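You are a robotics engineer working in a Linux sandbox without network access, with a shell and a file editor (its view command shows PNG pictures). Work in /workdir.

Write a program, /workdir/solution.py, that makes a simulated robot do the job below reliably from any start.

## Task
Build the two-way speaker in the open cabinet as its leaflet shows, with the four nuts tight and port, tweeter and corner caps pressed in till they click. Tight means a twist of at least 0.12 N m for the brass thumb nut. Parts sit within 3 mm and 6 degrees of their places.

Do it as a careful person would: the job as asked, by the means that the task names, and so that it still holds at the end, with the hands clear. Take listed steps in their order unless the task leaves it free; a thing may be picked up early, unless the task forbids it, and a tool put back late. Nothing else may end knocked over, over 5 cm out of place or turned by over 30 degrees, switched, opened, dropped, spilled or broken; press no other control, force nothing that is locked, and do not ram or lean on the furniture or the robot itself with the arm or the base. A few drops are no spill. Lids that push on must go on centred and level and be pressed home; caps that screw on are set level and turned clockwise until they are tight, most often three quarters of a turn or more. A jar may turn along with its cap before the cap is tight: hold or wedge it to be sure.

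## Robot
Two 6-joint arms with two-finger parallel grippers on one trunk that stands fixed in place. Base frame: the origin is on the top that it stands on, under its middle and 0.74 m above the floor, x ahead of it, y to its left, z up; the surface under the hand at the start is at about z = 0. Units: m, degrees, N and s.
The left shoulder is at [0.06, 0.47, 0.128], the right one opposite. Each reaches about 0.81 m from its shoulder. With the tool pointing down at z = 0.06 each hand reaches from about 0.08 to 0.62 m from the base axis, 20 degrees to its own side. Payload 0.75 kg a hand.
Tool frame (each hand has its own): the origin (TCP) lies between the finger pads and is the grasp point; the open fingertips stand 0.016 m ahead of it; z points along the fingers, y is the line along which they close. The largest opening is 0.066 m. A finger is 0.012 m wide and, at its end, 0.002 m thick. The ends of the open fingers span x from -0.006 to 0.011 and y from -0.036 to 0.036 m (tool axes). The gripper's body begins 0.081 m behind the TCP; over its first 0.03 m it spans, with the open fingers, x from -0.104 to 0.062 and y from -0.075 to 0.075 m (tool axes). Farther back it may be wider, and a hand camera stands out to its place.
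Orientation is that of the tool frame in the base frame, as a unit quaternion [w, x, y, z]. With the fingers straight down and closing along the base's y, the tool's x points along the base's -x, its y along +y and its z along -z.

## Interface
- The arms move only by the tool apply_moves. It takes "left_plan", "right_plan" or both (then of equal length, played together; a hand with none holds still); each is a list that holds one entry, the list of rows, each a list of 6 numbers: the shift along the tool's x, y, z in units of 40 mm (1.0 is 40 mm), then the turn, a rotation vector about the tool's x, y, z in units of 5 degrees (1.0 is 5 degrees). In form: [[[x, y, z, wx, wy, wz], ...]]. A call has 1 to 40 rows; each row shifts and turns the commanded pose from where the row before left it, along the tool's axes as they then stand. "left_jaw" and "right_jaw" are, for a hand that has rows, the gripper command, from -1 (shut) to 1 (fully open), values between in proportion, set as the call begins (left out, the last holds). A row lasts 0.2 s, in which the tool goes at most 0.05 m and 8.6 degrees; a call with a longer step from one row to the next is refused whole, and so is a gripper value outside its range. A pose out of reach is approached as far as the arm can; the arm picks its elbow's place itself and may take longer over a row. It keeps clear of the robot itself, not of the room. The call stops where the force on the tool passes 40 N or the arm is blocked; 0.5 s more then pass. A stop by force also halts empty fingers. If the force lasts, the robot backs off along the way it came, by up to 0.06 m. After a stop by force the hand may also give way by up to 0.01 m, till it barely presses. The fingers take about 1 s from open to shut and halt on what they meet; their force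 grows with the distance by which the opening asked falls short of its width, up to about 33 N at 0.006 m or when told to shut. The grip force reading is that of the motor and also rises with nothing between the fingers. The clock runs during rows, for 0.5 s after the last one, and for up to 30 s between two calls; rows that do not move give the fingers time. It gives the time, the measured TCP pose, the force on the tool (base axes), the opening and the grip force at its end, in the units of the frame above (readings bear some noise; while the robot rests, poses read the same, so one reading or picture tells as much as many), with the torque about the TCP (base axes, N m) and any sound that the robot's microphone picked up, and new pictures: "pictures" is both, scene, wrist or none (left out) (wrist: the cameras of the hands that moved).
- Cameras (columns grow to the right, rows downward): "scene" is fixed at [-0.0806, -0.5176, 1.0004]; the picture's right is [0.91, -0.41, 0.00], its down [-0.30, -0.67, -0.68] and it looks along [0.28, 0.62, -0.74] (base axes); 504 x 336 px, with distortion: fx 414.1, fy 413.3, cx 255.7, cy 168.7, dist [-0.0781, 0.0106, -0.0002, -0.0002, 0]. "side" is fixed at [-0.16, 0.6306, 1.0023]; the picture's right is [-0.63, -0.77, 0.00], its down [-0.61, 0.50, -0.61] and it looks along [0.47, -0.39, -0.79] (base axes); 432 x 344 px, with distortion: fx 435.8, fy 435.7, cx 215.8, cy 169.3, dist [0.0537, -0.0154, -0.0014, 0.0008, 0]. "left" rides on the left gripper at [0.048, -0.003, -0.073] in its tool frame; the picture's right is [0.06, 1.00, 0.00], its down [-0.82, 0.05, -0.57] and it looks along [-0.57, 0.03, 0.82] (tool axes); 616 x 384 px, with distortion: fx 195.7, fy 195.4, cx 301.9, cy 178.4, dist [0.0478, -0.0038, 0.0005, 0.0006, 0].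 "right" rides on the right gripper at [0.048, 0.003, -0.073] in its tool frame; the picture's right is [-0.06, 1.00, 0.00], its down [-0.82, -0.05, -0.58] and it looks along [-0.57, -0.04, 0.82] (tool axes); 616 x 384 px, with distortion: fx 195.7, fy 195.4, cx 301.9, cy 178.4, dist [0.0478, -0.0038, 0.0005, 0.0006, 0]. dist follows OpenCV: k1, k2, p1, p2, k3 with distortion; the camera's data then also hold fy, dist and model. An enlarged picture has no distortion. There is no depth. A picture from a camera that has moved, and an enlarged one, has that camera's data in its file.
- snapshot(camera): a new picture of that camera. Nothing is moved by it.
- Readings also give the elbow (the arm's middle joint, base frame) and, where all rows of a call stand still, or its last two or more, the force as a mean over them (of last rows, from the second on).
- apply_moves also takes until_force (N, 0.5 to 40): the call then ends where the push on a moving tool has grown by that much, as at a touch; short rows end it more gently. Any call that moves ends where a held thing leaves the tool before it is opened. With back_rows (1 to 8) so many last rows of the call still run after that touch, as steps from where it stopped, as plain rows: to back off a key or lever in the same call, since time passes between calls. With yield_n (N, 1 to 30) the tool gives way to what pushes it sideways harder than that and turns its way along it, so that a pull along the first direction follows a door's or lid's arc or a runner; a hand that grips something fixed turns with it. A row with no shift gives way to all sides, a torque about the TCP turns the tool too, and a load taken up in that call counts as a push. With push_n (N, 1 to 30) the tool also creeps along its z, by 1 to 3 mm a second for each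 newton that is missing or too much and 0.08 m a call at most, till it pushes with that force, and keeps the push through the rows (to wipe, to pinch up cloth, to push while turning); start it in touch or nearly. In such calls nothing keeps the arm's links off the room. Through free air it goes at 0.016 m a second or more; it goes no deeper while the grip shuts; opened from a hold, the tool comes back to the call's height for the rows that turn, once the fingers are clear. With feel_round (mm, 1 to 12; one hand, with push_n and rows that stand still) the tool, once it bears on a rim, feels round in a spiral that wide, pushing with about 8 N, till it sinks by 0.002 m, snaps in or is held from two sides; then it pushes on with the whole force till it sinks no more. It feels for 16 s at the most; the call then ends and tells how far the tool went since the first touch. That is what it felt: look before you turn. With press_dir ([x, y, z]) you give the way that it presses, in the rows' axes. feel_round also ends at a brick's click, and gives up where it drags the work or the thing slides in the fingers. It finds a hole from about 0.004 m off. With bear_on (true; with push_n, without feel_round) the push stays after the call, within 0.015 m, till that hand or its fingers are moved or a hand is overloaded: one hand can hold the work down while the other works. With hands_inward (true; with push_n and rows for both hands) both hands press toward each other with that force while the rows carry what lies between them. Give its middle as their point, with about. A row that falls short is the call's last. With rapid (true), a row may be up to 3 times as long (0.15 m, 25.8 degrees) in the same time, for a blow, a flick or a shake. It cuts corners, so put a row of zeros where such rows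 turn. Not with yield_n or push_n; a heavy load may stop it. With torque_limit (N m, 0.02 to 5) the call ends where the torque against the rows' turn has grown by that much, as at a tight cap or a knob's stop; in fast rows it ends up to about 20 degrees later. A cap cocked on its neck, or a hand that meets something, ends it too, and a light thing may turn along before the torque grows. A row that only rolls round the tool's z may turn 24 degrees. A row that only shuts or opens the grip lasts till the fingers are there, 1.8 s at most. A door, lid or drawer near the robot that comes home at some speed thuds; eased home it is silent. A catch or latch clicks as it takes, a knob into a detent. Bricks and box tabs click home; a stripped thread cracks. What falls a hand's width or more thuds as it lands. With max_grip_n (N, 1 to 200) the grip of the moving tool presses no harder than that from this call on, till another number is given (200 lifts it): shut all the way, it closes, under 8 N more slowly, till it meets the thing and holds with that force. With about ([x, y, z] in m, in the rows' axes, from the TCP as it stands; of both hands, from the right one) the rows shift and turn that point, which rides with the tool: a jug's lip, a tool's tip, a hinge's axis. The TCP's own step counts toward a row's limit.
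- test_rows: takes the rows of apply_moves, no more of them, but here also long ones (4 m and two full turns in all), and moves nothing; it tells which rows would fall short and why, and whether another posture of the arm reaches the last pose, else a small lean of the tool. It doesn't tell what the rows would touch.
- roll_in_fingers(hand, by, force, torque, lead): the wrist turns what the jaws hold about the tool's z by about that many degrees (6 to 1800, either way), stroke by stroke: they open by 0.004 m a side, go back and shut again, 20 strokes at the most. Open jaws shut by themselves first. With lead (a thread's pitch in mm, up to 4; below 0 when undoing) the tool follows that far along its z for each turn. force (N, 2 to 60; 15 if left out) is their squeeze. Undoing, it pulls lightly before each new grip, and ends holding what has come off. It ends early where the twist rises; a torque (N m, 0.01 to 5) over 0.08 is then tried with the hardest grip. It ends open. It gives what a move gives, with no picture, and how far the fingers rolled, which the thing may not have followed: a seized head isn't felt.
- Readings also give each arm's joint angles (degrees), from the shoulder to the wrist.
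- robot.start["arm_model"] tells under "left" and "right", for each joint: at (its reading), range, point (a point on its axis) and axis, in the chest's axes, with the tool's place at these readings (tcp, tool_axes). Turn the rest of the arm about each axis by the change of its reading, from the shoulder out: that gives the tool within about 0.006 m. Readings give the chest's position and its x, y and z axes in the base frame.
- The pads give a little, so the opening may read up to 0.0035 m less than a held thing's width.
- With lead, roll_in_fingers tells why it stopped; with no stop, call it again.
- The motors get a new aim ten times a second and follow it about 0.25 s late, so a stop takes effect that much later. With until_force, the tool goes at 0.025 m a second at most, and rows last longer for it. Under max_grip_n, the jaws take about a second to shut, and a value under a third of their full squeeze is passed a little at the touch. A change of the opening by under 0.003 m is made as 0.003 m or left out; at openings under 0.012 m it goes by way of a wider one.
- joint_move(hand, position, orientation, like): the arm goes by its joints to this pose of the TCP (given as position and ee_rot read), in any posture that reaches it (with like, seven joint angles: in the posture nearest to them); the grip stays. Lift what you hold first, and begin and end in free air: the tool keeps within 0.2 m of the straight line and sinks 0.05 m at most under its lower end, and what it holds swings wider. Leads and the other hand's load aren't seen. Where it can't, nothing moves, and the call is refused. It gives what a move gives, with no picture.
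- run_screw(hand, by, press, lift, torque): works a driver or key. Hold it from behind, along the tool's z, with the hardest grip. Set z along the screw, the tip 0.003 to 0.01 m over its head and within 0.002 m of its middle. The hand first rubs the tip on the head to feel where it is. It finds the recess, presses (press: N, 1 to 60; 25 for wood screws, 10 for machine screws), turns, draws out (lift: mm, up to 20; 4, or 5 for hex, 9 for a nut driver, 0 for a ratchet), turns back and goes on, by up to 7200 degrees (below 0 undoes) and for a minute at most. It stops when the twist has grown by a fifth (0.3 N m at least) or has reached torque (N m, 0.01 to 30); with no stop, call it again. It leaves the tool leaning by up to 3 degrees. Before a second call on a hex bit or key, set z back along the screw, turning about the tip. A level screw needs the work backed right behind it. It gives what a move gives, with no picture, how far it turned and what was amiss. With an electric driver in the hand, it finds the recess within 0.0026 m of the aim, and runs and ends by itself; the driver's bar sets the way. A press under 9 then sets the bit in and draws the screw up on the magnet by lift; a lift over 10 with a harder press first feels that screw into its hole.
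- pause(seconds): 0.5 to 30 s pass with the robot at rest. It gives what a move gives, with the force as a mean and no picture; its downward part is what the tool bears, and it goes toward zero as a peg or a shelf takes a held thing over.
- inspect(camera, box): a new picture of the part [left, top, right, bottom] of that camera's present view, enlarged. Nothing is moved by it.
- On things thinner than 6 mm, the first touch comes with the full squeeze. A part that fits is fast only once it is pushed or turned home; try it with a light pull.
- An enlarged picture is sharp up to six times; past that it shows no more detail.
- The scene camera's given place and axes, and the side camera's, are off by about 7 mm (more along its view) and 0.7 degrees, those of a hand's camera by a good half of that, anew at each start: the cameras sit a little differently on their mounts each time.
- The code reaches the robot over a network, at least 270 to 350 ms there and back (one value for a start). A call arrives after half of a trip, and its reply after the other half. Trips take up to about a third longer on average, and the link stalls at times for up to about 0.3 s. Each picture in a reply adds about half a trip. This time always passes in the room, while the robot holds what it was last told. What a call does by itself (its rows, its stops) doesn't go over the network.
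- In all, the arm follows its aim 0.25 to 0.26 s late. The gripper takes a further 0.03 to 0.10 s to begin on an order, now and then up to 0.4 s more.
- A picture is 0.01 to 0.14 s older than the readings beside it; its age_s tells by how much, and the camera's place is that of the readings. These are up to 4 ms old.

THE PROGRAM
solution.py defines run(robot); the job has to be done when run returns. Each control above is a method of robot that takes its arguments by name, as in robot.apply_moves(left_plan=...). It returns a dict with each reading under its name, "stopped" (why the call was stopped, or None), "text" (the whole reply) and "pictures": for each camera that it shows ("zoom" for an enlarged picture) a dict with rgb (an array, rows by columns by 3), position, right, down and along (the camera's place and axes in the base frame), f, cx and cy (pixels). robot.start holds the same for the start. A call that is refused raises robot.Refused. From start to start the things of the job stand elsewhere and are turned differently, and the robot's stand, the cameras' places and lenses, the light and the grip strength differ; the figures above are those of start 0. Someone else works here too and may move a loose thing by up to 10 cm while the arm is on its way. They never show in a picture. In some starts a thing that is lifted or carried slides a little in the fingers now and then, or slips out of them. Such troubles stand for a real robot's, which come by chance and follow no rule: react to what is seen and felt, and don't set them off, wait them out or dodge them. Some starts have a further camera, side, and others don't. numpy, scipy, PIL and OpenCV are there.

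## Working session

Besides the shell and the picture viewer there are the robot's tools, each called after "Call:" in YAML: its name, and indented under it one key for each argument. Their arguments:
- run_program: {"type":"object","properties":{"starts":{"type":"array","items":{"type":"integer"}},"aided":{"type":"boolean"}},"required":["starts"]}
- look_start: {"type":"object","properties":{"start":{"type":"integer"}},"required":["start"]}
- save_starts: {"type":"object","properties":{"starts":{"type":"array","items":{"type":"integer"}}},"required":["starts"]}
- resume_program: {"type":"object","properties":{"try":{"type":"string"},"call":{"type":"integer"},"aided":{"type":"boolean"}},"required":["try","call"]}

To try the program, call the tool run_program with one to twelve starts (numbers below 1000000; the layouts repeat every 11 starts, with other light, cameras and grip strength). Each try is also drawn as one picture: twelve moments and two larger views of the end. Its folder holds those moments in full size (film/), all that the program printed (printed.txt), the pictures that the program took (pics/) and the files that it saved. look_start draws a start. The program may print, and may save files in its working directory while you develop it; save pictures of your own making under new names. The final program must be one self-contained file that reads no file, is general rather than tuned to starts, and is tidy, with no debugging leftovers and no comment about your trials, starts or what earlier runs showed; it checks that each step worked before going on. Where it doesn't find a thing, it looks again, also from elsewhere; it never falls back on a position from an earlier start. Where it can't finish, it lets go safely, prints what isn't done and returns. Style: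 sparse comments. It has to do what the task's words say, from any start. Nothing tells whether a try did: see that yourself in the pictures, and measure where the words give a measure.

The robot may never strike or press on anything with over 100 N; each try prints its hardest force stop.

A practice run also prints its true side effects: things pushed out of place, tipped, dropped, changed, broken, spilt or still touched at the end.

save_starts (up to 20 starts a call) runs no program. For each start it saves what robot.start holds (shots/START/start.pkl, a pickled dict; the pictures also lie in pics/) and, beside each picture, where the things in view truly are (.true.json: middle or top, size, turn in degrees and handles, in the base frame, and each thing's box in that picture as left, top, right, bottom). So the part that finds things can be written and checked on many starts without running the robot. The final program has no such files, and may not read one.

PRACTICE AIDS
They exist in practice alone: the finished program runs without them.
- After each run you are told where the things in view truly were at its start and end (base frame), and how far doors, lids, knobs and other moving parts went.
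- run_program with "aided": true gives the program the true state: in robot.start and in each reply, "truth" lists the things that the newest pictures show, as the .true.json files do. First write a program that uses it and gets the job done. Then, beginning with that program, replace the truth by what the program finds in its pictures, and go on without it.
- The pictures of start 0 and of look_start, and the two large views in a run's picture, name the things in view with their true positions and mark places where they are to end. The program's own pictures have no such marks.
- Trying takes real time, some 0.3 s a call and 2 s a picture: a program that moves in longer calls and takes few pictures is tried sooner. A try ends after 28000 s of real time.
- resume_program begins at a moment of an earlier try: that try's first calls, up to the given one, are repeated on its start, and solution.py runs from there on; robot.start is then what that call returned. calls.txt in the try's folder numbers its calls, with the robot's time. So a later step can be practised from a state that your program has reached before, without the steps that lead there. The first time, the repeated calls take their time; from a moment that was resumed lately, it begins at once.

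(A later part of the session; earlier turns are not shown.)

```bash
cd /workdir; cat src/p7_build.py
```

```text
# ---------------------------------------------------------------- the job

class Seat:
    """A part's place in the cabinet's frame.

    The part starts to go in when it is entry above that place, and sinks by itself till it is rest above it.
    A part that snaps in has a ledge to press on: the opening of the fingers for that, and the ledge's height.
    The camera sees the place best with the hand moved by peek along its x."""

    def __init__(self, kind, T, entry, rest=0., lean=0., post=None, ledge=None, peek=0.):
        self.kind, self.T, self.entry, self.rest = kind, T, entry, rest
        self.lean, self.post, self.ledge, self.peek = lean, post, ledge, peek


def on_posts(kind, places, z, entry, **more):
    """Seats that are turned so that the fingers close square to the diagonal, where they have room."""
    middle = np.mean(places, 0)
    return [Seat(kind, flat(x, y, z, np.arctan2(np.sign(y - middle[1]), np.sign(x - middle[0]))), entry, peek=-10, **more)
            for x, y in places]


SEATS = [Seat(BOARD, flat(0, -48, 13.4), 7.1),
         *(Seat(BLOCK, flat(26 * side, 60, 9, np.pi / 2), 5.6, lean=-7 * side * DEG) for side in (-1, 1)),
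         Seat(BRACE, flat(0, 12, 48), 30.5, peek=24),
         Seat(BAFFLE, flat(0, 0, 80.4), 16.6),
         Seat(TWEETER, flat(*TWEETER_HOLE, 74.5), 14.3, rest=1.3, ledge=(39, 22.5)),
         Seat(PORT, flat(*PORT_HOLE, 49.3), 39.5, rest=1.3, ledge=(34, 48.1)),
         Seat(WOOFER, flat(*WOOFER_HOLE, 47.2), 18.8),
         *on_posts(WASHER, STUDS, 92.4, 15.6, post=stud_edges),
         *on_posts(NUT, STUDS, 97.4, 10.6, rest=4.3, post=stud_edges),
         *on_posts(CAP, PINS, 89.6, 7.4, rest=1.3, post=pin_edges, ledge=(0, 12.5))]
PROBES = np.array([(.3, 0, 0), (.3, 0, 0), (1.2, 0, 0), (-.9, 0, 0), (.3, 1, 0), (.3, -1, 0)])
STROKE = 150 * DEG
TIGHT = .22


class Builder(Hands):
    def aim(self, seat, spin, height):
        """The left hand's pose that holds the part this high above its seat."""
        lean = pose(UP * BLOCK.shape[1] * abs(np.sin(seat.lean)), turn(0, seat.lean))
        return self.cabinet.T @ shifted(seat.T, height * UP) @ lean @ flat(0, 0, 0, spin) @ inv(self.left.grip)

    def ways_in(self, seat):
        """The turns and the least lean of the fingers at which the left hand reaches a seat without stretching."""
        arm, kind, T = self.left, seat.kind, self.cabinet.T @ seat.T
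        for bend in (34 * DEG, 25 * DEG, 0):
            for pitch in np.array([0] if kind is NUT else [0, -8, -16, -24]) * DEG:
                spins = []
                for spin in kind.spins(np.pi):
                    poses = [Grasp(arm, spin, 0, pitch).tool(kind, shifted(T, UP * z)) for z in (0, self.height_over(seat))]
                    if self.strain(arm, poses) < np.inf and arm.joints(poses[1])[2] > bend:
                        spins.append(spin)
                if spins:
                    return [(spin, pitch) for spin in (spins if kind is BAFFLE else kind.turns())]
        raise Trouble(f"the place of the {kind.name} is out of reach")

    def height_over(self, seat):
        return max(self.cabinet.height + 10 - seat.T[2, 3], seat.entry + (18 if seat.post else 10))

    @property
    def pitch(self):
        return self.seat_ways[0][1]

    def best_spin(self, seat, heights):
        def cost(spin):
            poses = [self.aim(seat, spin, height) for height in heights]
            camera = app(inv(self.cabinet.T) @ poses[0], (50, 0, 0))
            return self.strain(self.left, poses) + .5 * norm(camera[:2]) / 100

        spin = min(seat.kind.turns(np.pi), key=cost)
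        if cost(spin) == np.inf:
            raise Setback(f"the place of the {seat.kind.name} is out of reach")
        return spin

    def sight_post(self, seat):
        """Takes the aim from the stud or pin itself."""
        arm, foot = self.left, self.cabinet.T @ flat(*seat.T[:2, 3])
        view = self.look(arm, app(foot, [(x, y, z) for x, y in outline(8.) for z in (90, 108)]))
        view.hide(arm.held.corners(view.tool @ arm.grip))
        found = locate([view], seat.post, foot, [1.2, 1.2, .05, 2e-4, 2e-4, 1e-3], 1)
        keep('post', view, T=found.T, post=seat.post.__name__)
        log('post', found.share, found.count, gap(foot, found.T)[:3])
        if found.share > .7 and found.count > 20:
            self.cabinet.T = shifted(self.cabinet.T, found.T[:3, 3] - foot[:3, 3])

    def line_up(self, seat):
        """Looks at the part in the hand and at the speaker. Says whether the hand is still over the seat."""
        arm, before = self.left, self.cabinet.T
        self.check_held(arm)
        if tilt_of(pose(R=downward(0, self.pitch)) @ arm.grip) > 9 * DEG:
            raise Setback(f"the {seat.kind.name} hangs askew in the fingers")
        if seat.kind in (BAFFLE, WOOFER):
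            if not self.follow_speaker() and self.scene_error is not None:
                self.scene_error = None
                self.find_speaker()
                return False
        elif not self.sight_speaker(arm):
            self.find_speaker()
            return False
        if seat.post:
            self.sight_post(seat)
        return norm(app(self.cabinet.T, seat.T[:3, 3]) - app(before, seat.T[:3, 3])) < 8

    def bring_over(self, seat):
        """Brings the held part over its seat. Returns the spin at which it is to go in."""
        arm, above = self.left, self.height_over(seat)
        for attempt in range(4):
            spin = self.best_spin(seat, (0, above))
            self.travel(arm, self.aim(seat, spin, above) @ pose((seat.peek, 0, 0)))
            if self.line_up(seat):
                break
        else:
            raise Setback(f"the {seat.kind.name} could not be lined up with its place")
        if above > seat.entry + 25:
            arm.line(self.aim(seat, spin, above - 4), 4)
            arm.line(self.aim(seat, spin, seat.entry + 10), 9, rest=1)
            self.check_held(arm)
            before = self.cabinet.T
            if seat.kind not in (WOOFER, BRACE) and self.sight_speaker(arm) and norm(gap(before, self.cabinet.T)[:2]) > 2.5:
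                self.cabinet.T = before
        elif seat.post:
            arm.line(self.aim(seat, spin, seat.entry + 10), 6)
        return spin

    def lower(self, seat, spin, height, pace):
        """Lowers the part, which may touch. Returns how far above that height it stays."""
        arm, goal = self.left, self.aim(seat, spin, height)
        arm.line(goal, pace, rest=1, free=False)
        miss = (inv(self.cabinet.T) @ arm.tool @ arm.grip - inv(self.cabinet.T) @ goal @ arm.grip)[:3, 3]
        log('lower', height, miss, arm.reply['left_ft_force'], arm.opening)
        return miss[2]

    def start_in(self, seat, spin):
        """A part that misses its way in is either held up or tipped in the fingers. A washer may tip and still be on."""
        arm, grip = self.left, self.left.grip
        arm.settle(self.aim(seat, spin, seat.entry + 1), grip[:3, 3], .55 if seat.kind is WASHER else .8, 5, 3)
        for deep, lag in [(6, 3.2)] + [(13, 4.5)] * (seat.kind is BRACE):
            if self.lower(seat, spin, seat.entry - deep, 1.) > lag or not self.sight_held(arm):
                return False
            if tilt_of(inv(grip) @ arm.grip) > (17 if seat.kind is WASHER else 4) * DEG or gap(grip, arm.grip)[2] > 2:
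                return False
        arm.grip = pose(arm.grip[:3, 3], grip[:3, :3])
        return True

    def sink(self, seat, spin, height):
        """Says whether the part goes down as far as it should by itself."""
        lag, end = 0, seat.rest - 2
        while height > end and lag < 4.5:
            height = max(height - 12, end)
            lag = self.lower(seat, spin, height, 2.5)
        return height + lag < seat.rest + 2.3

    def insert(self, seat, probes):
        arm = self.left
        for attempt in range(4):
            spin = self.bring_over(seat)
            probe = arm.tool[:3, :3] @ next(probes) * (.85 if seat.post else 1.2)
            self.cabinet.T = shifted(self.cabinet.T, probe)
            entered = self.start_in(seat, spin) and self.sink(seat, spin, seat.entry - 6)
            self.cabinet.T = shifted(self.cabinet.T, -probe)
            if entered:
                return spin
            log('not in')
            arm.relax()
            arm.line(shifted(arm.tool, UP * (seat.T[2, 3] + seat.entry + 8 - (arm.tool @ arm.grip)[2, 3])), 4)
        raise Setback(f"the {seat.kind.name} would not go in")

    def clicked(self):
        return "snap" in self.left.sounds or "click" in self.left.sounds

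    def press_home(self, seat, spin):
        """Sets the fingertips on top of the part, and presses harder and harder till there is a click."""
        arm, (opening, ledge) = self.left, seat.ledge
        tip = np.array([7.5 if self.pitch else PAD, 0, TIP])
        T = self.cabinet.T @ seat.T @ pose(UP * (ledge + seat.rest), downward(spin, self.pitch)) @ pose(-tip)
        arm.line(shifted(T, 8 * UP), 4)
        arm.jaws(opening)
        arm.settle(shifted(T, 2 * UP), tip, 1., 5, 3)
        arm.line(shifted(T, -UP), 1., rest=1, free=False)
        for step in range(10):
            if self.clicked() or arm.press(5, 3, 1):
                break
            log('press', app(inv(self.cabinet.T), app(arm.tool, tip)) - UP * ledge, arm.reply['left_ft_force'], arm.opening)
        arm.relax()
        arm.line(shifted(T, 6 * UP), 4)
        return self.clicked()

    def tighten(self, twists):
        """Turns a snug nut on in small steps. Says whether it is tight; None if it turns out to run freely.

        Past tight the fingers slide on it, and turning on then would wring them off it."""
        arm = self.left
        for step in range(12):
            arm.roll(5 * DEG, 6 * DEG)
            twists.append(arm.reply["left_moment"][2])
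            if step and (np.mean(twists[-2:]) > TIGHT or twists[-1] > TIGHT + .035 or np.sum(np.array(twists) > .16) > 5):
                log('tight', twists)
                return True
            if step and twists[-1] < .04 and max(twists[-min(step + 1, 3):]) > .15:
                log('slid', twists)
                return False
        log('not tight', twists)
        return None

    def centre_on_nut(self, seat, rise=0.):
        """Brings the open fingers round a nut on its stud, if they have strayed from it."""
        arm, goal = self.left, app(self.cabinet.T @ seat.T, (0, 0, 5.5 + TIP + rise))
        miss = arm.tool[:3, 3] - goal
        log('stroke', miss)
        if norm(miss[:2]) > 2 or abs(miss[2]) > 2.7:
            arm.settle(pose(goal, downward(yaw_of(arm.tool @ pose(R=downward(0))))), within=1.2, drop=3, tries=2)

    def screw_on(self, seat, twists):
        """Runs the nut down stroke by stroke. Says whether it is tight. twists holds what it has borne so far."""
        arm = self.left
        arm.held, snug = None, bool(twists)
        for stroke in range(16):
            if snug:
                tight, snug = self.tighten(twists), False
                if tight is not None:
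                    return tight
            else:
                stopped = arm.roll(max(arm.q[5] + STROKE, DEG), 20 * DEG, torque_limit=.09)
                snug = bool(stopped) or arm.reply["left_moment"][2] > .14
            arm.jaws(NUT.width + 16)
            arm.roll(arm.q[5] - STROKE, 23 * DEG)
            self.centre_on_nut(seat)
            arm.jaws(0)
            if not self.grips(arm, NUT):
                break
        return False

    def inspect_seat(self, seat, spin):
        """Where the part has come to lie, seen from its place; None if it isn't near it."""
        arm = self.left
        if not self.sight_speaker(arm):
            self.find_speaker()
            self.travel(arm, self.aim(seat, spin, HOVER))
            self.sight_speaker(arm)
        guess = self.cabinet.T @ seat.T @ flat(0, 0, 0, spin)
        view = self.look(arm, Thing(seat.kind, guess).corners(margin=5), 1)
        twist = .02 if seat.kind.period else .001
        seated, raised = (locate([view], plain(seat.kind.edges), guess, [1.5, 1.5, rise, .015 * rise, .015 * rise, twist])
                          for rise in (.05, 2))
        found = raised if raised.share > seated.share + .1 else seated
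        log('seat both', seated.share, gap(guess, seated.T)[:3], raised.share, gap(guess, raised.T)[:3])
        keep('seat', view, T=found.T, kind=seat.kind.name, cab=self.cabinet.T)
        log('seat', seat.kind.name, found.share, found.count, gap(guess, found.T)[:3], gap(guess, found.T)[3:] / DEG)
        return inv(guess) @ found.T if found.share > .45 else None

    def mount(self, seat, probes):
        arm, thing = self.left, self.left.held
        arm.sounds = ""
        spin, twists = self.insert(seat, probes), []
        for attempt in range(5):
            fast = seat.kind is not NUT or self.screw_on(seat, twists)
            if seat.kind is not NUT:
                arm.relax()
            opening = min(max(arm.opening, seat.kind.width - 2) + 9, FULL_OPENING)
            self.let_go(arm, opening)
            above = shifted(arm.tool, UP * HOVER)
            if seat.ledge and not self.clicked():
                fast = self.press_home(seat, spin)
            arm.line(above, 8, rest=1, opening=opening)
            if seat.peek > 0:
                arm.line(above @ pose((seat.peek, 0, -10)), 8, rest=1)
            self.fitted.append(Thing(seat.kind, seat.T))
            self.cabinet.height = 110 if self.has(BAFFLE) else CABINET.height
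            off = self.inspect_seat(seat, spin)
            if fast and off is not None and norm(off[:3, 3]) < 3 and norm(rotvec(off[:3, :3])) < 5 * DEG:
                return
            self.fitted.pop()
            log('NOT SEATED', fast)
            if off is None or norm(off[:2, 3]) > 3:
                break
            if seat.kind is NUT:
                if attempt == 4:
                    raise Trouble("a thumb nut would not go tight")
                self.centre_on_nut(seat, off[2, 3])
                arm.jaws(0)
                continue
            arm.settle(self.aim(seat, spin, off[2, 3]), drop=12, tries=2)
            arm.jaws(0)
            arm.held = thing
            if not (self.grips(arm, seat.kind) and self.sink(seat, spin, max(off[2, 3], seat.rest))):
                break
        raise Setback(f"the {seat.kind.name} did not come to sit in its place")

    def install(self, seat):
        probes = cycle(PROBES)
        for attempt in range(10):
            try:
                if attempt:
                    self.recover()
                    self.find_speaker()
                if seat.kind in (BAFFLE, WOOFER):
                    self.mark_speaker()
                self.seat_ways = self.ways_in(seat)
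                self.fetch(seat.kind)
                return self.mount(seat, probes)
            except Setback as setback:
                log('SETBACK', setback)
                trouble = setback
        raise Trouble(str(trouble))

    def prepare(self):
        for attempt in range(3):
            try:
                self.find_cabinet()
                self.calibrate()
                self.mark_speaker()
                views = self.survey()
                if any(self.missing(kind) for kind in KIT if kind.height > 20):
                    self.survey((.3, .25), views)
                return
            except Setback as setback:
                log('SETBACK', setback)
                trouble = setback
        raise Trouble(str(trouble))

    def withdraw(self, arm):
        """Puts down whatever the hand holds, and takes it away."""
        if arm.held and arm.opening > 3:
            self.set_down(arm)
        self.let_go(arm, min(arm.opening + 9, FULL_OPENING))
        self.park(arm)


def run(robot):
    builder, to_do = Builder(robot), list(SEATS)
    try:
        builder.prepare()
        while to_do:
            builder.install(to_do[0])
            del to_do[0]
        print("The speaker is built.")
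    except (Trouble, robot.Refused, np.linalg.LinAlgError) as trouble:
        print(f"Stopped: {trouble}. Not fitted: {', '.join(seat.kind.name for seat in to_do)}.")
    for arm in (builder.left, builder.right):
        try:
            builder.withdraw(arm)
        except (Trouble, robot.Refused) as trouble:
            print(f"The {arm.side} hand is not clear: {trouble}.")
```

```bash
cd /workdir; cat src/p3b_spots.py src/p4_bench.py
```

```text
# ---------------------------------------------------------------- finding things by their colours

# A paint is a range of lightness, red over green and green over blue, all as logarithms relative to the table.
WOOD = (-1.3, .05, .11), (.5, .25, .42)
DARK = (-9, -.2, -.3), (-.45, .02, -.04)
GREY = (-.5, -.17, -.32), (.5, -.03, -.11)
WHITE = (-.02, -.1, -.14), (.8, .02, -.025)
PAPER = (-.7, -.3, -.4), (.8, .02, -.035)
GREEN = (-1.5, -2, -.2), (.3, -.17, .6)
BRASS = (-1, -.12, .33), (.6, .21, 2)
ORANGE = (-1, .23, .1), (.6, 1, 2)
BEECH = (-.8, .11, .1), (.3, .23, .36)
GLARE = (.12, -.16, -.05), (.9, .2, .6)
SHADOW = (-9, -1, -1), (-.35, 1, 2)


def outline(shape, at=(0, 0), count=16):
    return rim(shape, 0, ANY, at, count)[:, :2]


HOLES = np.vstack([outline(33., WOOFER_HOLE), outline(10., TWEETER_HOLE, 8), outline(10., PORT_HOLE, 8)])

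# A pattern is a list of terms: paints, whether they must be there or not, a height, and points at that height.
PATTERNS = {
    CABINET: [([WOOD], 1, 80, np.r_[outline((62, 102), count=48), outline((35, 70), count=24)]),
              ([WOOD], -1, 80, outline((84, 124), count=48))],
    BOARD: [([GREEN], 1, 2, np.array([(x, y) for x in (-10, 0, 10) for y in (-24, 24)] +
                                     [(x, y) for x in (-42, 42) for y in (-8, 8)])),
            ([GREEN], -1, 2, outline((52, 34), count=32)), ([DARK, GREY], 1, 24, outline(11.))],
    BLOCK: [([WHITE], 1, 30, np.r_[outline((28, 16), count=24), outline((16, 6))]),
            ([WHITE], -1, 30, outline((41, 29), count=32))],
    BRACE: [([BEECH], 1, 30, outline((55, 2), count=48)), ([BEECH], -1, 30, outline((68, 24), count=48))],
    BAFFLE: [([DARK], 1, 20, np.r_[outline((65, 105), count=48), outline(46., WOOFER_HOLE)]), ([DARK], -1, 20, HOLES),
             ([DARK], -1, 20, outline((78, 118), count=48))],
    TWEETER: [([GREY], 1, 22, outline(20.)), ([DARK], 1, 25, outline(8.)), ([GREY], -1, 22, outline(33.))],
    PORT: [([DARK], 1, 48, np.r_[outline(18.), outline(13.)]), ([DARK], -1, 48, outline(27.))],
    WOOFER: [([BRASS], 1, 42, outline(26.)), ([DARK], 1, 49, outline(38.)),
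             ([GREY, WHITE], 1, 45, np.array([(a * x, b * y) for a in (-1, 1) for b in (-1, 1) for x, y in ((43, 30), (30, 43))]))],
    WASHER: [([ORANGE], 1, 5, outline(5.6)), ([ORANGE], -1, 5, outline(12.5))],
    NUT: [([BRASS, GLARE], 1, 12, outline(7.)), ([BRASS], -1, 12, outline(17.)), ([SHADOW, BRASS], 1, 12, np.zeros((1, 2)))],
    CAP: [([GREY], 1, 13, np.r_[outline(6.), outline(2.5, count=4)]), ([GREY, DARK], -1, 13, outline(16.))],
}
PATTERNS.update({
    stance: [(paints, 1, .6 * stance.height, outline(np.multiply(stance.shape, .5))),
             (paints, -1, .6 * stance.height, outline(np.add(stance.shape, 7 + stance.height / 4)))]
    for part, paints in ((BLOCK, [WHITE]), (BRACE, [BEECH]), (TWEETER, [GREY, DARK]), (PORT, [DARK]),
                         (NUT, [BRASS]), (CAP, [GREY])) for stance in part.stances[1:] if stance.height < 50})
WORKSPACE = (-20, -230), (730, 680)


def shades(colours):
    r, g, b = np.moveaxis(np.log(colours + 8), -1, 0)
    return np.stack([(r + g + b) / 3, r - g, g - b], -1)


def painted(view, points, table, paints):
    """How well each point's colour fits one of the paints, from -1 to 1. Glare may have clipped a warm colour to white."""
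    X = app(inv(view.eye), points)
    colours = view.sample(view.project(X), .8)
    clipped = np.clip((colours[..., 1:] - 238) / 14, 0, 1)
    shade = shades(colours) - table
    guesses = shade, shade + .6 * table * np.concatenate([np.zeros_like(shade[..., :1]), clipped], -1)
    inside = [(np.minimum(guess - low, high - guess) / (.1, .02, .025)).min(-1) for low, high in paints for guess in guesses]
    return np.clip(np.max(inside, 0), -1, 1) * view.shows(X)


def lattice(low, high, step):
    xs, ys = (np.arange(a, b, step, dtype=np.float32) for a, b in zip(low, high))
    return np.stack(np.meshgrid(xs, ys, np.float32(0), indexing="ij"), -1)[:, :, 0]


def table_shade(views):
    """The most common colour of the bench in these pictures."""
    grid = lattice((60, -200), (540, 420), 6)
    seen = []
    for view in views:
        X = app(inv(view.eye), grid)
        seen.append(shades(view.sample(view.project(X), .8))[view.shows(X)])
    seen = np.concatenate(seen)
    scaled = seen[::len(seen) // 1500 + 1] / [.22, .025, .035]
    near = norm(scaled[:, None] - scaled) < 1
    lit = scaled[:, 0] > np.median(scaled[:, 0]) - .5
    return scaled[near[(near.sum(1) * lit).argmax()]].mean(0) * [.22, .025, .035]


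def spots(view, table, kind, area=WORKSPACE, lift=0., most=8):
    """Where the kind's pattern shows in a picture: scores up to 1 and poses, the best first."""
    step = 2 if np.max(kind.shape) < 65 else 4
    margin = np.max(kind.shape) + 24
    low, high = np.array(area[0]) - margin, np.array(area[1]) + margin
    coarse = lattice(low, high, 20)
    coarse = coarse[view.shows(app(inv(view.eye), coarse + UP * lift))]
    if len(coarse) < 2:
        return []
    grid, layers = lattice(np.maximum(coarse.min(0)[:2] - 20, low), np.minimum(coarse.max(0)[:2] + 20, high), step), []
    for paints, sign, z, _ in PATTERNS[kind]:
        layers.append((sign * painted(view, grid + UP * (z + lift), table, paints)).astype(np.float32))
    yaws = np.arange(0, kind.period, min(6 / np.max(kind.shape), .2) * step / 2) if kind.period else [0.]
    scores = []
    for yaw in yaws:
        terms = []
        for layer, (_, _, _, points) in zip(layers, PATTERNS[kind]):
            cells = np.rint(points @ turn(2, yaw)[:2, :2].T / step).astype(int)
            reach = abs(cells).max()
            kernel = np.zeros((2 * reach + 1,) * 2, np.float32)
            np.add.at(kernel, tuple((cells + reach).T), 1 / len(cells))
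            terms.append(cv2.filter2D(layer, -1, kernel, borderType=cv2.BORDER_CONSTANT))
        scores.append((np.mean(terms, 0) + np.min(terms, 0)) / 2)
    best = np.max(scores, 0) * ((grid[..., :2] > area[0]) & (grid[..., :2] < area[1])).all(-1)
    found = []
    while len(found) < most and best.max() > .2:
        i, j = np.unravel_index(best.argmax(), best.shape)
        near = norm(grid - grid[i, j]) < 1.5 * np.min(kind.shape) + 8
        x, y, _ = grid[near & (best > best[i, j] - .04)].mean(0)
        found.append((best[i, j], flat(x, y, lift, yaws[np.argmax([score[i, j] for score in scores])])))
        best[near] = 0
    return found

# ---------------------------------------------------------------- moving and looking about the bench

GAZE = 12 * DEG
FIXTURES = [Thing(Kind("mast", 45., 900), flat(0, 0))] + [
    Thing(Kind("arm base", radius, height), flat(60, y)) for y in (-470, 470) for radius, height in ((118., 70), (90., 180))]


def hand_points(opening, bulk=0.):
    """Points on the surface of the gripper, in the tool's frame: fingers, rail, cameras and wrist. bulk widens the body."""
    points = []
    for up in (0, 6, 13, 21, 30, 42, 55, 68, 82):
        front, back = min(8.3 + .2 * up, 20), max(-1.8 - .45 * up, -31)
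        points += [(x, side * (opening / 2 + y), TIP - up) for side in (-1, 1) for y in (0, min(1.6 + .46 * up, 28))
                   for x in (back, (back + front) / 2, front)]
    points += [(x, y, z) for x in (-22 - .6 * bulk, 22 + .6 * bulk) for y in (-80, -54, -27, 0, 27, 54, 80) for z in (-78, -102)]
    points += [(x, y * (22 + bulk), z) for x, z in ((-42, -83), (-62, -100), (-83, -91), (-104, -82), (-116, -107))
               for y in (-1, -.5, 0, .5, 1)]
    points += [(x, y, z) for x, z in ((42, -72), (53, -62), (66, -74)) for y in (-13, 13)]
    points += [(x, y, z) for x, y in outline(42 + .5 * bulk, count=8) for z in (-130, -170, -215)]
    return np.array(points, float)


class Leaflet:
    """The tent card behind the cabinet. T is the middle of its front edge."""
    LEAN = 29 * DEG

    def __init__(self):
        self.T, self.half = flat(530, 240), 280.

    def distance(self, points):
        x, y, z = np.moveaxis(app(inv(self.T), points), -1, 0)
        beyond = np.stack([z * np.sin(self.LEAN) - x * np.cos(self.LEAN), abs(y) - self.half, z - 285])
        return norm(np.moveaxis(np.maximum(beyond, 0), 0, -1)) + np.minimum(beyond.max(0), 0)

    def covers(self, point):
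        x, y, _ = app(inv(self.T), point)
        return x > -5 and abs(y) < self.half

    def find(self, views):
        """Its pale face tells where it stands along the bench, and its edges how far back."""
        slope = turn(1, self.LEAN) @ UP
        face = lattice((0, -120), (1, 620), 4) + np.array([(x, 0, 0) + up * slope for x in (535, 555) for up in (6, 14)])[:, None]
        pale = np.sum([painted(view, face, view.arm.table, [PAPER]) for view in views], 0).max(0)
        middle = face[0, np.convolve(np.sign(pale), np.ones(105), "same").argmax(), 1]
        edges = np.vstack([segment((0, -205, 1), (0, 205, 1), slope, -YELLOWER, 60)] +
                          [segment((0, y, 1), (0, y, 1) + 150 * slope, (0, -np.sign(y), 0), -YELLOWER, 25) for y in (-210, 210)])
        found = max((fit(views, lambda eye: edges, flat(x, middle + y), [20, 8, .5, .002, .04, .03], 10)
                     for x in (530, 545, 560) for y in (-12, 0, 12)), key=lambda found: found.count)
        log('leaflet', middle, found.share, found.count, found.T[:3, 3], yaw_of(found.T) / DEG)
        self.T, self.half = (found.T, 211.) if found.share > .35 else (flat(530, middle), 225.)


class Bench:
    """Both arms, and what is known of the things around them."""

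    def __init__(self, robot):
        self.robot = robot
        self.left, self.right = Arm(robot, "left"), Arm(robot, "right")
        self.cabinet = Thing(CABINET, np.eye(4))
        self.things, self.leaflet = [self.cabinet], Leaflet()
        self.fitted, self.rests, self.scene_error = [], [], None
        self.upset, self.seat_ways = set(), []

    def room(self, points, things):
        """Distance from each point to the nearest of these things and of the fixtures."""
        return np.min([thing.distance(points) for thing in [self.leaflet] + FIXTURES + things], 0)

    def clearance(self, arm, poses, opening=None):
        points = hand_points(arm.opening if opening is None else opening)
        if arm.held:
            points = np.r_[points, arm.held.corners(arm.grip)]
        swept = np.array([app(T, points) for T in poses])
        return min(self.room(swept, self.things).min(), swept[..., 2].min())

    def raised(self, arm, T, height):
        above = shifted(T, UP * max(height - T[2, 3], 0))
        inward = -turn(2, arm.bearing(T[:3, 3]))[:, 0]
        for pull in range(0, 150, 6):
            if arm.reaches(shifted(above, pull * inward)):
                return shifted(above, pull * inward)
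        return T

    def travel(self, arm, goal, **options):
        """Goes up as far as needed, across, and down to the goal."""
        start, best = arm.tool, None
        for height in (0, 70, 100, 130, 160, 190, 230, 280):
            a, b = self.raised(arm, start, height), self.raised(arm, goal, height)
            qa, qb = arm.joints(a), arm.joints(b)
            way = [arm.place(qa + (qb - qa) * t) for t in np.linspace(0, 1, 16)]
            length = sum(norm(A[:3, 3] - B[:3, 3]) for A, B in zip(way, way[1:]))
            swing = sum(norm(gap(A, B)[3:]) for A, B in zip(way, way[1:]))
            spare = self.clearance(arm, way, max(arm.opening, options.get("opening", 0)))
            spare -= min(22, 3 + length / 4 + 30 * swing)
            if best is None or spare > best[0] + 1:
                best = spare, a, b, qa, qb, length, swing
            if spare > 0:
                break
        _, a, b, qa, qb, length, swing = best
        rows = int(max(length / (24 if arm.held else 32), swing / (5.8 * DEG))) + 2
        path = [arm.joints(T) for T in between(start, a, 20)] if norm(gap(start, a)) > 1 else []
        path += [qa + (qb - qa) * (t - np.sin(2 * np.pi * t) / 16) for t in np.arange(1, rows + 1) / rows]
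        path += [arm.joints(T) for T in between(b, goal, 18)] if norm(gap(b, goal)) > 1 else []
        if arm.drive(path, **{"rest": 2, **options}):
            raise Setback(f"the {arm.side} arm was stopped on its way")

    def vantage(self, arm, target, distance, heading, lean=(0, 0)):
        """A pose from which the hand's camera looks at a point, as nearly from the wanted side as it can."""
        outward = turn(2, arm.bearing(target))[:, 0]
        for extra in np.r_[0:62:4, -8:-40:-8] * DEG:
            for more in (0, 40, 80):
                ray = unit(np.r_[lean, -1] + np.tan(extra) * outward)
                R = rot(unit(np.cross(-UP, ray)) * np.arccos(-ray[2])) @ downward(heading, GAZE)
                T = pose(target - (distance + more) * ray - R @ arm.mount[:3, 3], R)
                if arm.reaches(T, 4 * DEG) and self.clearance(arm, [T], FULL_OPENING) > 25:
                    return T
        return None

    def look(self, arm, points=None, margin=1.15):
        """A picture by the hand's camera (by the fixed one if there is no arm), enlarged round the points if there are any."""
        camera, box = arm.side if arm else "scene", None
        if points is not None:
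            wide = View(self.robot.start["pictures"][camera])
            pixels = np.clip(wide.project(app(inv(arm.tool @ arm.mount if arm else wide.eye), points)), 0, wide.size)
            extent = wide.size * max(((pixels.max(0) - pixels.min(0)) * margin / wide.size).max(), 1 / 5.9)
            if extent[0] < .7 * wide.size[0]:
                corner = np.clip((pixels.max(0) + pixels.min(0) - extent) / 2, 0, wide.size - extent)
                box = [int(v) for v in np.r_[corner, corner + extent]]
        reply = self.robot.inspect(camera=camera, box=box) if box else self.robot.snapshot(camera=camera)
        return View(next(iter(reply["pictures"].values())), arm)

    def park(self, arm):
        rest = pose((300, 480 * arm.sign, 250), downward(0))
        if norm(arm.tool[:3, 3] - rest[:3, 3]) > 30:
            self.travel(arm, rest)

    def use(self, arm):
        """Gets the other arm out of the way."""
        self.park(self.right if arm is self.left else self.left)

    # The readings are off by some degrees per joint. Pictures of the cabinet and of the fingers tell by how much.

    def calibration_poses(self, arm):
        target = app(self.cabinet.T, (0, 0, 70))
        bearing = arm.bearing(target)
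        side, out = turn(2, bearing)[:2, 1], turn(2, bearing)[:2, 0]
        if arm is self.left:
            plan = [(0, 280, 0, 0), (-65, 210, .25, 0), (-140, 200, 0, -.2), (-80, 270, -.3, .2), (0, 180, 0, -.15),
                    (70, 230, -.25, .15), (140, 200, .1, 0), (60, 200, .3, .35)]
        else:
            plan = [(0, 340, 0, .3), (-70, 300, .3, .5), (-125, 300, -.3, .8), (0, 420, -.4, 1.2), (70, 290, -.3, .5),
                    (125, 320, .3, .8), (20, 250, .1, 1.1)]
        poses = [self.vantage(arm, target, distance, bearing + roll * DEG, a * side + b * out)
                 for roll, distance, a, b in plan]
        return [T for T in poses if T is not None]

    def calibrate(self):
        for attempt in range(3):
            sightings = []
            for arm in (self.left, self.right):
                self.sight_cabinet(arm, sightings)
                self.park(arm)
            for dropped in range(3):
                counts = [sum(view.arm is arm and not own for view, own, _ in sightings)
                          for arm in (self.left, self.right)]
                if counts[0] < 6 or counts[1] < 4:
                    break
                misfits = self.adjust(sightings)
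                if misfits.max() < 5:
                    return
                del sightings[misfits.argmax()]
            self.find_cabinet()
        raise Trouble("the arms could not be calibrated on the cabinet")

    def sight_cabinet(self, arm, sightings):
        good = 0
        self.use(arm)
        for number, T in enumerate(self.calibration_poses(arm)):
            self.travel(arm, T, opening=(66, 30, 66, 48)[number % 4], pictures="wrist")
            wide = View(arm.reply["pictures"][arm.side], arm)
            fingers = locate([wide], finger_edges(arm.opening), np.eye(4), [2, 2, 4, .01, .01, .02], 2,
                             [inv(arm.mount)])
            if fingers.share > .6:
                sightings.append((wide, True, Fit(inv(arm.mount) @ fingers.T, information=fingers.information)))
            doubt = (1, .4, .25, .15)[min(good, 3)]
            found = self.free_fit(wide, self.cabinet.T, doubt)
            if found.share < .6 and doubt < 1:
                found = self.free_fit(wide, self.cabinet.T, 1)
            if found.share < .6:
                continue
            close = self.look(arm, self.cabinet.corners(wide.eye @ found.T), 1.05)
            found = fit([close], cabinet_edges, found.T, [9, 9, 9, .1, .1, .1], 2, [np.eye(4)])
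            log('cal', arm.side, number, 'fingers', round(fingers.share, 2), 'cab', round(found.share, 2), found.count)
            if found.share > .6:
                sightings.append((close, False, found))
                good += 1
                if good < 4:
                    self.adjust(sightings)

    def free_fit(self, view, guess, doubt):
        """The cabinet in the camera's frame, with little trust in where the camera is."""
        spread = np.array([22, 22, 10, .07, .07, .08]) * doubt
        fits = [locate([view], cabinet_edges, guess @ flat(0, 0, 0, half), spread, 5, [inv(view.eye)])
                for half in ((0, np.pi) if doubt == 1 else (0,))]
        fits = [fit([view], cabinet_edges, inv(view.eye) @ f.T, [30, 30, 30, .2, .2, .2], 3, [np.eye(4)]) for f in fits]
        return max(fits, key=lambda found: found.count)

    def adjust(self, sightings):
        """Solves for both arms' errors and the cabinet's pose. Returns each sighting's misfit."""
        arms = [self.left, self.right]
        floor = np.diag(np.array([.25, .25, .25, .07 * DEG, .07 * DEG, .07 * DEG]) ** 2)
        terms = []
        for view, own, found in sightings:
            scatter = np.linalg.inv(found.information + np.diag([1e-3] * 3 + [10] * 3)) + floor
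            terms.append((arms.index(view.arm), view.q, own, found.T, np.linalg.cholesky(np.linalg.inv(scatter)).T))
        view, _, found = next(sighting for sighting in sightings if not sighting[1])
        standing = levelled(view.eye @ found.T)
        per_arm = np.r_[np.array([.8, .4, .4, 3, 3, 3]) * DEG, 5, 5, 1, .2 * DEG, .2 * DEG, 0, 4, 4, 6, [.5 * DEG] * 3]
        spread = np.r_[per_arm, per_arm, 300, 300, 0, 0, 0, 1]

        def apply(x):
            x = x * spread
            for arm, own in zip(arms, x[:36].reshape(2, 3, 6)):
                arm.offset, arm.mount = own[0], nudged(arm.stated_mount, own[2])
                arm.base = nudged(pose(arm.shoulder), own[1]) @ pose(-arm.shoulder)
            self.cabinet.T = nudged(standing, x[36:])

        def misfit(x):
            apply(x)
            out = [x]
            for k, q, own, seen, weight in terms:
                arm = arms[k]
                out.append(weight @ gap(seen, inv(arm.mount) if own else inv(arm.place(q) @ arm.mount) @ self.cabinet.T))
            return np.concatenate(out)

        answer = least_squares(misfit, np.zeros(len(spread)), method="lm", ftol=1e-4)
        apply(answer.x)
        misfits = norm(answer.fun[len(spread):].reshape(-1, 6))
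        log('adj', misfits.max(), self.cabinet.T[:3, 3], yaw_of(self.cabinet.T) / DEG)
        return misfits
```

```bash
cd /workdir; cat src/p5_scout.py
```

```text
# ---------------------------------------------------------------- keeping track of the parts

SURVEY = {"right": [(90, -90), (260, -90), (430, -90), (600, -90)],
          "left": [(80, 190), (230, 160), (380, 160), (520, 180), (490, 450), (340, 450), (190, 450)]}


def lying_spread(kind, doubt):
    """How far a part on the bench may be from a guess. The baffle can lie tipped on its rest."""
    if kind is BAFFLE:
        return np.array([doubt, doubt, doubt / 2, .008 * doubt, .008 * doubt, .01 * doubt])
    return np.array([doubt, doubt, .5, .002, .002, .025 * doubt if kind.period else .001])


class Scout(Bench):
    def loose(self, kind):
        return [thing for thing in self.things if thing.kind.part is kind]

    def missing(self, kind):
        held = [arm.held for arm in (self.left, self.right) if arm.held]
        return kind.count - sum(thing.kind.part is kind for thing in self.things + self.fitted + held)

    def find_cabinet(self):
        cameras = [name for name in ("scene", "side") if name in self.robot.start["pictures"]]
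        for needed in (.6, .25):
            views = [View(self.robot.snapshot(camera=name)["pictures"][name]) for name in cameras]
            found = [spot for view in views for spot in spots(view, table_shade([view]), CABINET, most=1)]
            score, T = max(found, key=lambda spot: spot[0], default=(0, None))
            if score > needed:
                self.cabinet.T = T
                return
            for arm in (self.left, self.right):
                self.travel(arm, pose((330, 600 * arm.sign, 280), downward(0)))
        raise Trouble("the cabinet was not found")

    def overview(self, arm, target, heading=0., lean=(0, 0)):
        T = self.vantage(arm, np.r_[target[:2], 0], 370, heading, lean)
        if T is None:
            return []
        self.use(arm)
        self.travel(arm, T, **({} if arm.held else {"opening": FULL_OPENING}))
        view = View(self.robot.inspect(camera=arm.side, box=[162, 0, 442, 175])["pictures"]["zoom"], arm)
        keep('s', view)
        return [view]

    def survey(self, lean=(0, 0), earlier=()):
        views = list(earlier)
        for arm in (self.right, self.left):
            own = [view for target in SURVEY[arm.side] for view in self.overview(arm, target, 0, lean)]
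            if arm.table is None:
                arm.table = table_shade(own)
            views += own
        self.leaflet.find([view for view in views if view.shows(app(inv(view.eye), [(550, y, 0) for y in range(0, 500, 50)])).any()])
        self.things = [self.cabinet]
        for kind in KIT:
            self.identify(kind, views)
        self.rests += [Thing(BAFFLE, levelled(thing.T)) for thing in self.loose(BAFFLE)]
        return views

    def vacant(self, T):
        return not self.leaflet.covers(T[:3, 3]) and all(
            thing.distance(np.r_[T[:2, 3], thing.T[2, 3] + 3]) > 1 + 5 * (thing.height < 15) for thing in self.things)

    def identify(self, kind, views):
        """Adds the missing parts of a kind that these pictures show."""
        wanted = self.missing(kind)
        if wanted <= 0:
            return
        lift = 12 if kind is BAFFLE else 0
        hits = [(score, shifted(T, UP * lift), view) for view in views for score, T in spots(view, view.arm.table, kind)
                if score > (.3 if kind is BAFFLE else .45) and self.vacant(T)]
        places = []
        for score, T, view in sorted(hits, key=lambda hit: -hit[0]):
            place = next((p for p in places if norm(p[0][1][:2, 3] - T[:2, 3]) < np.min(kind.shape) + 8), None)
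            if place is None:
                places.append([(score, T, view)])
            else:
                place.append((score, T, view))
        verdicts = []
        for place in places[:wanted + 6]:
            fits = []
            for score, T, view in place[:3]:
                found = locate([view], kind.edges, T, lying_spread(kind, 8 if lift else 3), 4 if lift else 2)
                fits.append((found.share, found.T, view))
                if found.share > .75:
                    break
            share, T, view = max(fits, key=lambda entry: entry[0])
            if share > (.3 if place[0][0] > .85 else .5):
                verdicts.append((2 * place[0][0] + share, Thing(kind, T, view)))
            if sum(score > 2.6 for score, _ in verdicts) >= wanted:
                break
        verdicts.sort(key=lambda verdict: -verdict[0])
        log('identify', kind.name, [(round(float(m), 2), t.T[:2, 3].round(0)) for m, t in verdicts])
        self.things += [thing for _, thing in verdicts[:wanted]]

    def identify_fallen(self, kind, views):
        """Adds a part that these pictures show lying in another way than upright."""
        hits = [(score, Thing(stance, T, view)) for stance in kind.stances[1:] if stance in PATTERNS for view in views
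                for score, T in spots(view, view.arm.table, stance) if score > .4 and self.vacant(T)]
        log('fallen', kind.name, [(round(float(m), 2), kind.stances.index(t.kind), t.T[:2, 3].round(0)) for m, t in hits])
        tried = []
        for _, thing in sorted(hits, key=lambda hit: -hit[0]):
            if len(tried) < 3 and all(norm(thing.T[:2, 3] - place) > 15 for place in tried):
                tried.append(thing.T[:2, 3])
                self.things.append(thing)
                if self.examine(thing):
                    return

    def search(self, kind, near=None):
        """Looks for a part that is missing: near where it was, then all over the bench."""
        self.upset.add(kind)
        known = len(self.loose(kind))
        for lean in ((0, 0), (.35, 0), (-.3, .3), (0, -.4)) if near is not None else ():
            views = self.overview(self.left if near[1] > 40 else self.right, near, 0, lean)
            for step in (self.identify, self.identify_fallen):
                step(kind, views)
                if len(self.loose(kind)) > known:
                    return
        for lean in ((0, 0), (.3, .25), (-.25, -.3)):
            views = self.survey(lean)
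            if self.missing(kind):
                self.identify_fallen(kind, views)
            if self.loose(kind):
                return
        raise Trouble(f"no {kind.name} was found")

    def examine(self, thing):
        """Finds out from close by how a part lies. Says whether it is there, and forgets it if it isn't."""
        part, middle = thing.kind.part, app(thing.T, UP * thing.height / 2)
        size = np.hypot(np.max(part.shape), part.height / 2)
        stands = [(arm, self.vantage(arm, middle, 130 + 2 * size, arm.bearing(middle) + turned,
                                     .4 * turn(2, arm.bearing(middle) + aside)[:2, 0]))
                  for turned, aside in ((0, 0), (1, 1), (-1, -1)) for arm in
                  ((self.left, self.right) if middle[1] > 0 else (self.right, self.left))]
        for arm, T in [stand for stand in stands if stand[1] is not None][:3]:
            self.use(arm)
            self.travel(arm, T, opening=FULL_OPENING)
            view = self.look(arm, middle + (size + 8) * np.r_[np.eye(3), -np.eye(3)], 1)
            verdicts = sorted((self.fit_stance(view, stance, middle) for stance in part.stances), key=lambda v: -v[0])
            _, stance, found = verdicts[0]
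            keep('examine', view, T=found.T, kind=part.name, stance=part.stances.index(stance), middle=middle)
            log('examine', part.name, [(part.stances.index(s), round(m), round(f.share, 2)) for m, s, f in verdicts], found.T[:2, 3])
            if found.share > .55:
                thing.kind, thing.height, thing.T, thing.examined = stance, stance.height, found.T, True
                return True
        self.things.remove(thing)
        return False

    def fit_stance(self, view, stance, middle):
        """How well a way of lying explains the picture: the edges that are found count for it, the others against it."""
        model = stance.likeness
        spread = lying_spread(stance, 5) * [1, 1, 1, 1, 1, 1.6]
        yaws = np.arange(0, stance.period, min(np.pi / 6, 14 / np.max(stance.shape))) if stance.period else [0]
        found = max((locate([view], model, flat(*middle[:2], 0, yaw), spread) for yaw in yaws), key=merit)
        return merit(found), stance, found

    def sight(self, arm, thing, doubt=4.):
        """Takes a close look at a loose part. Says whether it is still there."""
        view = self.look(arm, thing.corners(margin=2 * doubt), 1)
        found = locate([view], thing.kind.edges, thing.T, lying_spread(thing.kind, doubt))
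        keep('sight', view, T=found.T, kind=thing.kind.name, stance=thing.kind.part.stances.index(thing.kind))
        log('sight', thing.kind.name, found.share, found.count, gap(thing.T, found.T)[:3])
        if found.share > .55:
            thing.T = found.T
        return found.share > .55

    # The speaker is followed by the edges of the cabinet or, once that is shut, of its front.

    def has(self, kind):
        return any(thing.kind is kind for thing in self.fitted)

    def speaker_edges(self, eye):
        if self.has(BAFFLE):
            front = [thing for thing in self.fitted if thing.kind in (TWEETER, PORT, WOOFER)]
            edges = [rim((70., 110.), FRONT, -YELLOWER, count=160, trim=4)]
            edges += [rim(radius, FRONT, YELLOWER, at, count) for kind, radius, at, count in
                      ((WOOFER, 40., WOOFER_HOLE, 48), (TWEETER, 17.5, TWEETER_HOLE, 24), (PORT, 16.4, PORT_HOLE, 24))
                      if not self.has(kind)]
            edges = np.vstack(edges + [moved(plain(thing.kind.edges), thing.T)(eye) for thing in front])
            edges = edges[edges[:, 2] > FRONT - 1]
            blockers = [thing for thing in self.fitted if thing.kind in (NUT, WASHER, CAP)]
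        else:
            edges, blockers = cabinet_edges(eye), self.fitted
        for thing in blockers:
            local, top = inv(thing.T), 2 if thing.kind is BOARD else thing.kind.height
            edges = edges[~covered(app(local, edges[:, :3]), app(local, eye), np.add(thing.kind.shape, 3.), top)]
            if thing.kind is BLOCK:
                edges = edges[thing.distance(edges[:, :3]) > 6]
        foot = rim((70., 110.), 0, -LIGHTER, count=80, trim=4)
        return np.vstack([edges, foot[facing(foot, eye) & (norm(eye[:2]) > 250)]])

    def comb(self, view, guess, stray, free=2e-4):
        """Searches a picture for the speaker, up to stray mm from the guess."""
        step = min(stray, 17)
        spread = [step, step, 200 * free, free, free, .008 * step]
        shifts = lattice([-stray + step] * 2, [stray] * 2, 2 * step).reshape(-1, 3)
        return max((locate([view], self.speaker_edges, shifted(guess, shift), spread, 3) for shift in shifts),
                   key=lambda found: found.count)

    def sight_speaker(self, arm, stray=0):
        """Says whether the hand's camera finds the speaker where it was thought to be."""
        view, guess = self.look(arm), levelled(self.cabinet.T)
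        if arm.held:
            view.hide(arm.held.corners(view.tool @ arm.grip, 1))
        found = fit([view], self.speaker_edges, guess, [2.5, 2.5, .04, 2e-4, 2e-4, .015], 2.5)
        if found.share < .7:
            found = self.comb(view, guess, stray or 7)
        keep('speaker', view, T=found.T, fitted=[(t.kind.name, t.T) for t in self.fitted])
        log('speaker', found.share, found.count, gap(guess, found.T)[:3], gap(guess, found.T)[3:] / DEG)
        if found.share > (.6 if stray else .5) and found.count > (40 if stray else 24):
            self.cabinet.T = found.T
            return True
        return False

    # The fixed camera is too far off to tell where the speaker is, but it tells well how far it has moved.

    def watch(self, stray, free=2e-4):
        arm, error = self.left, np.eye(4) if self.scene_error is None else self.scene_error
        guess = error @ levelled(self.cabinet.T)
        view = self.look(None, self.cabinet.corners(guess, stray + 12), 1)
        view.hide(app(error @ arm.tool, hand_points(arm.opening)))
        if arm.held:
            view.hide(arm.held.corners(error @ arm.tool @ arm.grip))
        found = self.comb(view, guess, stray, free)
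        keep('speaker', view, T=found.T, fitted=[(t.kind.name, t.T) for t in self.fitted])
        log('watch', stray, found.share, found.count, gap(guess, found.T)[:3], gap(guess, found.T)[3:] / DEG)
        return found.T if found.share > .5 and found.count > 40 else None

    def mark_speaker(self):
        seen = self.watch(51, .015) if self.scene_error is None else self.watch(3)
        if seen is not None:
            self.scene_error = seen @ inv(levelled(self.cabinet.T))

    def follow_speaker(self):
        """Says whether the fixed camera finds the speaker."""
        for stray in (5, 119) if self.scene_error is not None else ():
            seen = self.watch(stray)
            if seen is not None:
                self.cabinet.T = levelled(inv(self.scene_error) @ seen)
                return True
        return False

    def find_speaker(self):
        """Looks for the speaker from high up, with the hand whose view is free."""
        self.follow_speaker()
        arm = self.right if self.left.held and self.left.held.kind in (BAFFLE, WOOFER) else self.left
        for turned, lean in ((0, (0, 0)), (0, (.3, .3)), (-1, (-.3, 0))):
            top = app(self.cabinet.T, (0, 0, 80))
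            T = self.vantage(arm, top, 270, arm.bearing(top) + turned, lean)
            if T is None:
                continue
            self.use(arm)
            self.travel(arm, T)
            if self.sight_speaker(arm, 119):
                return self.use(self.left)
        raise Trouble("the cabinet was lost from sight")
```

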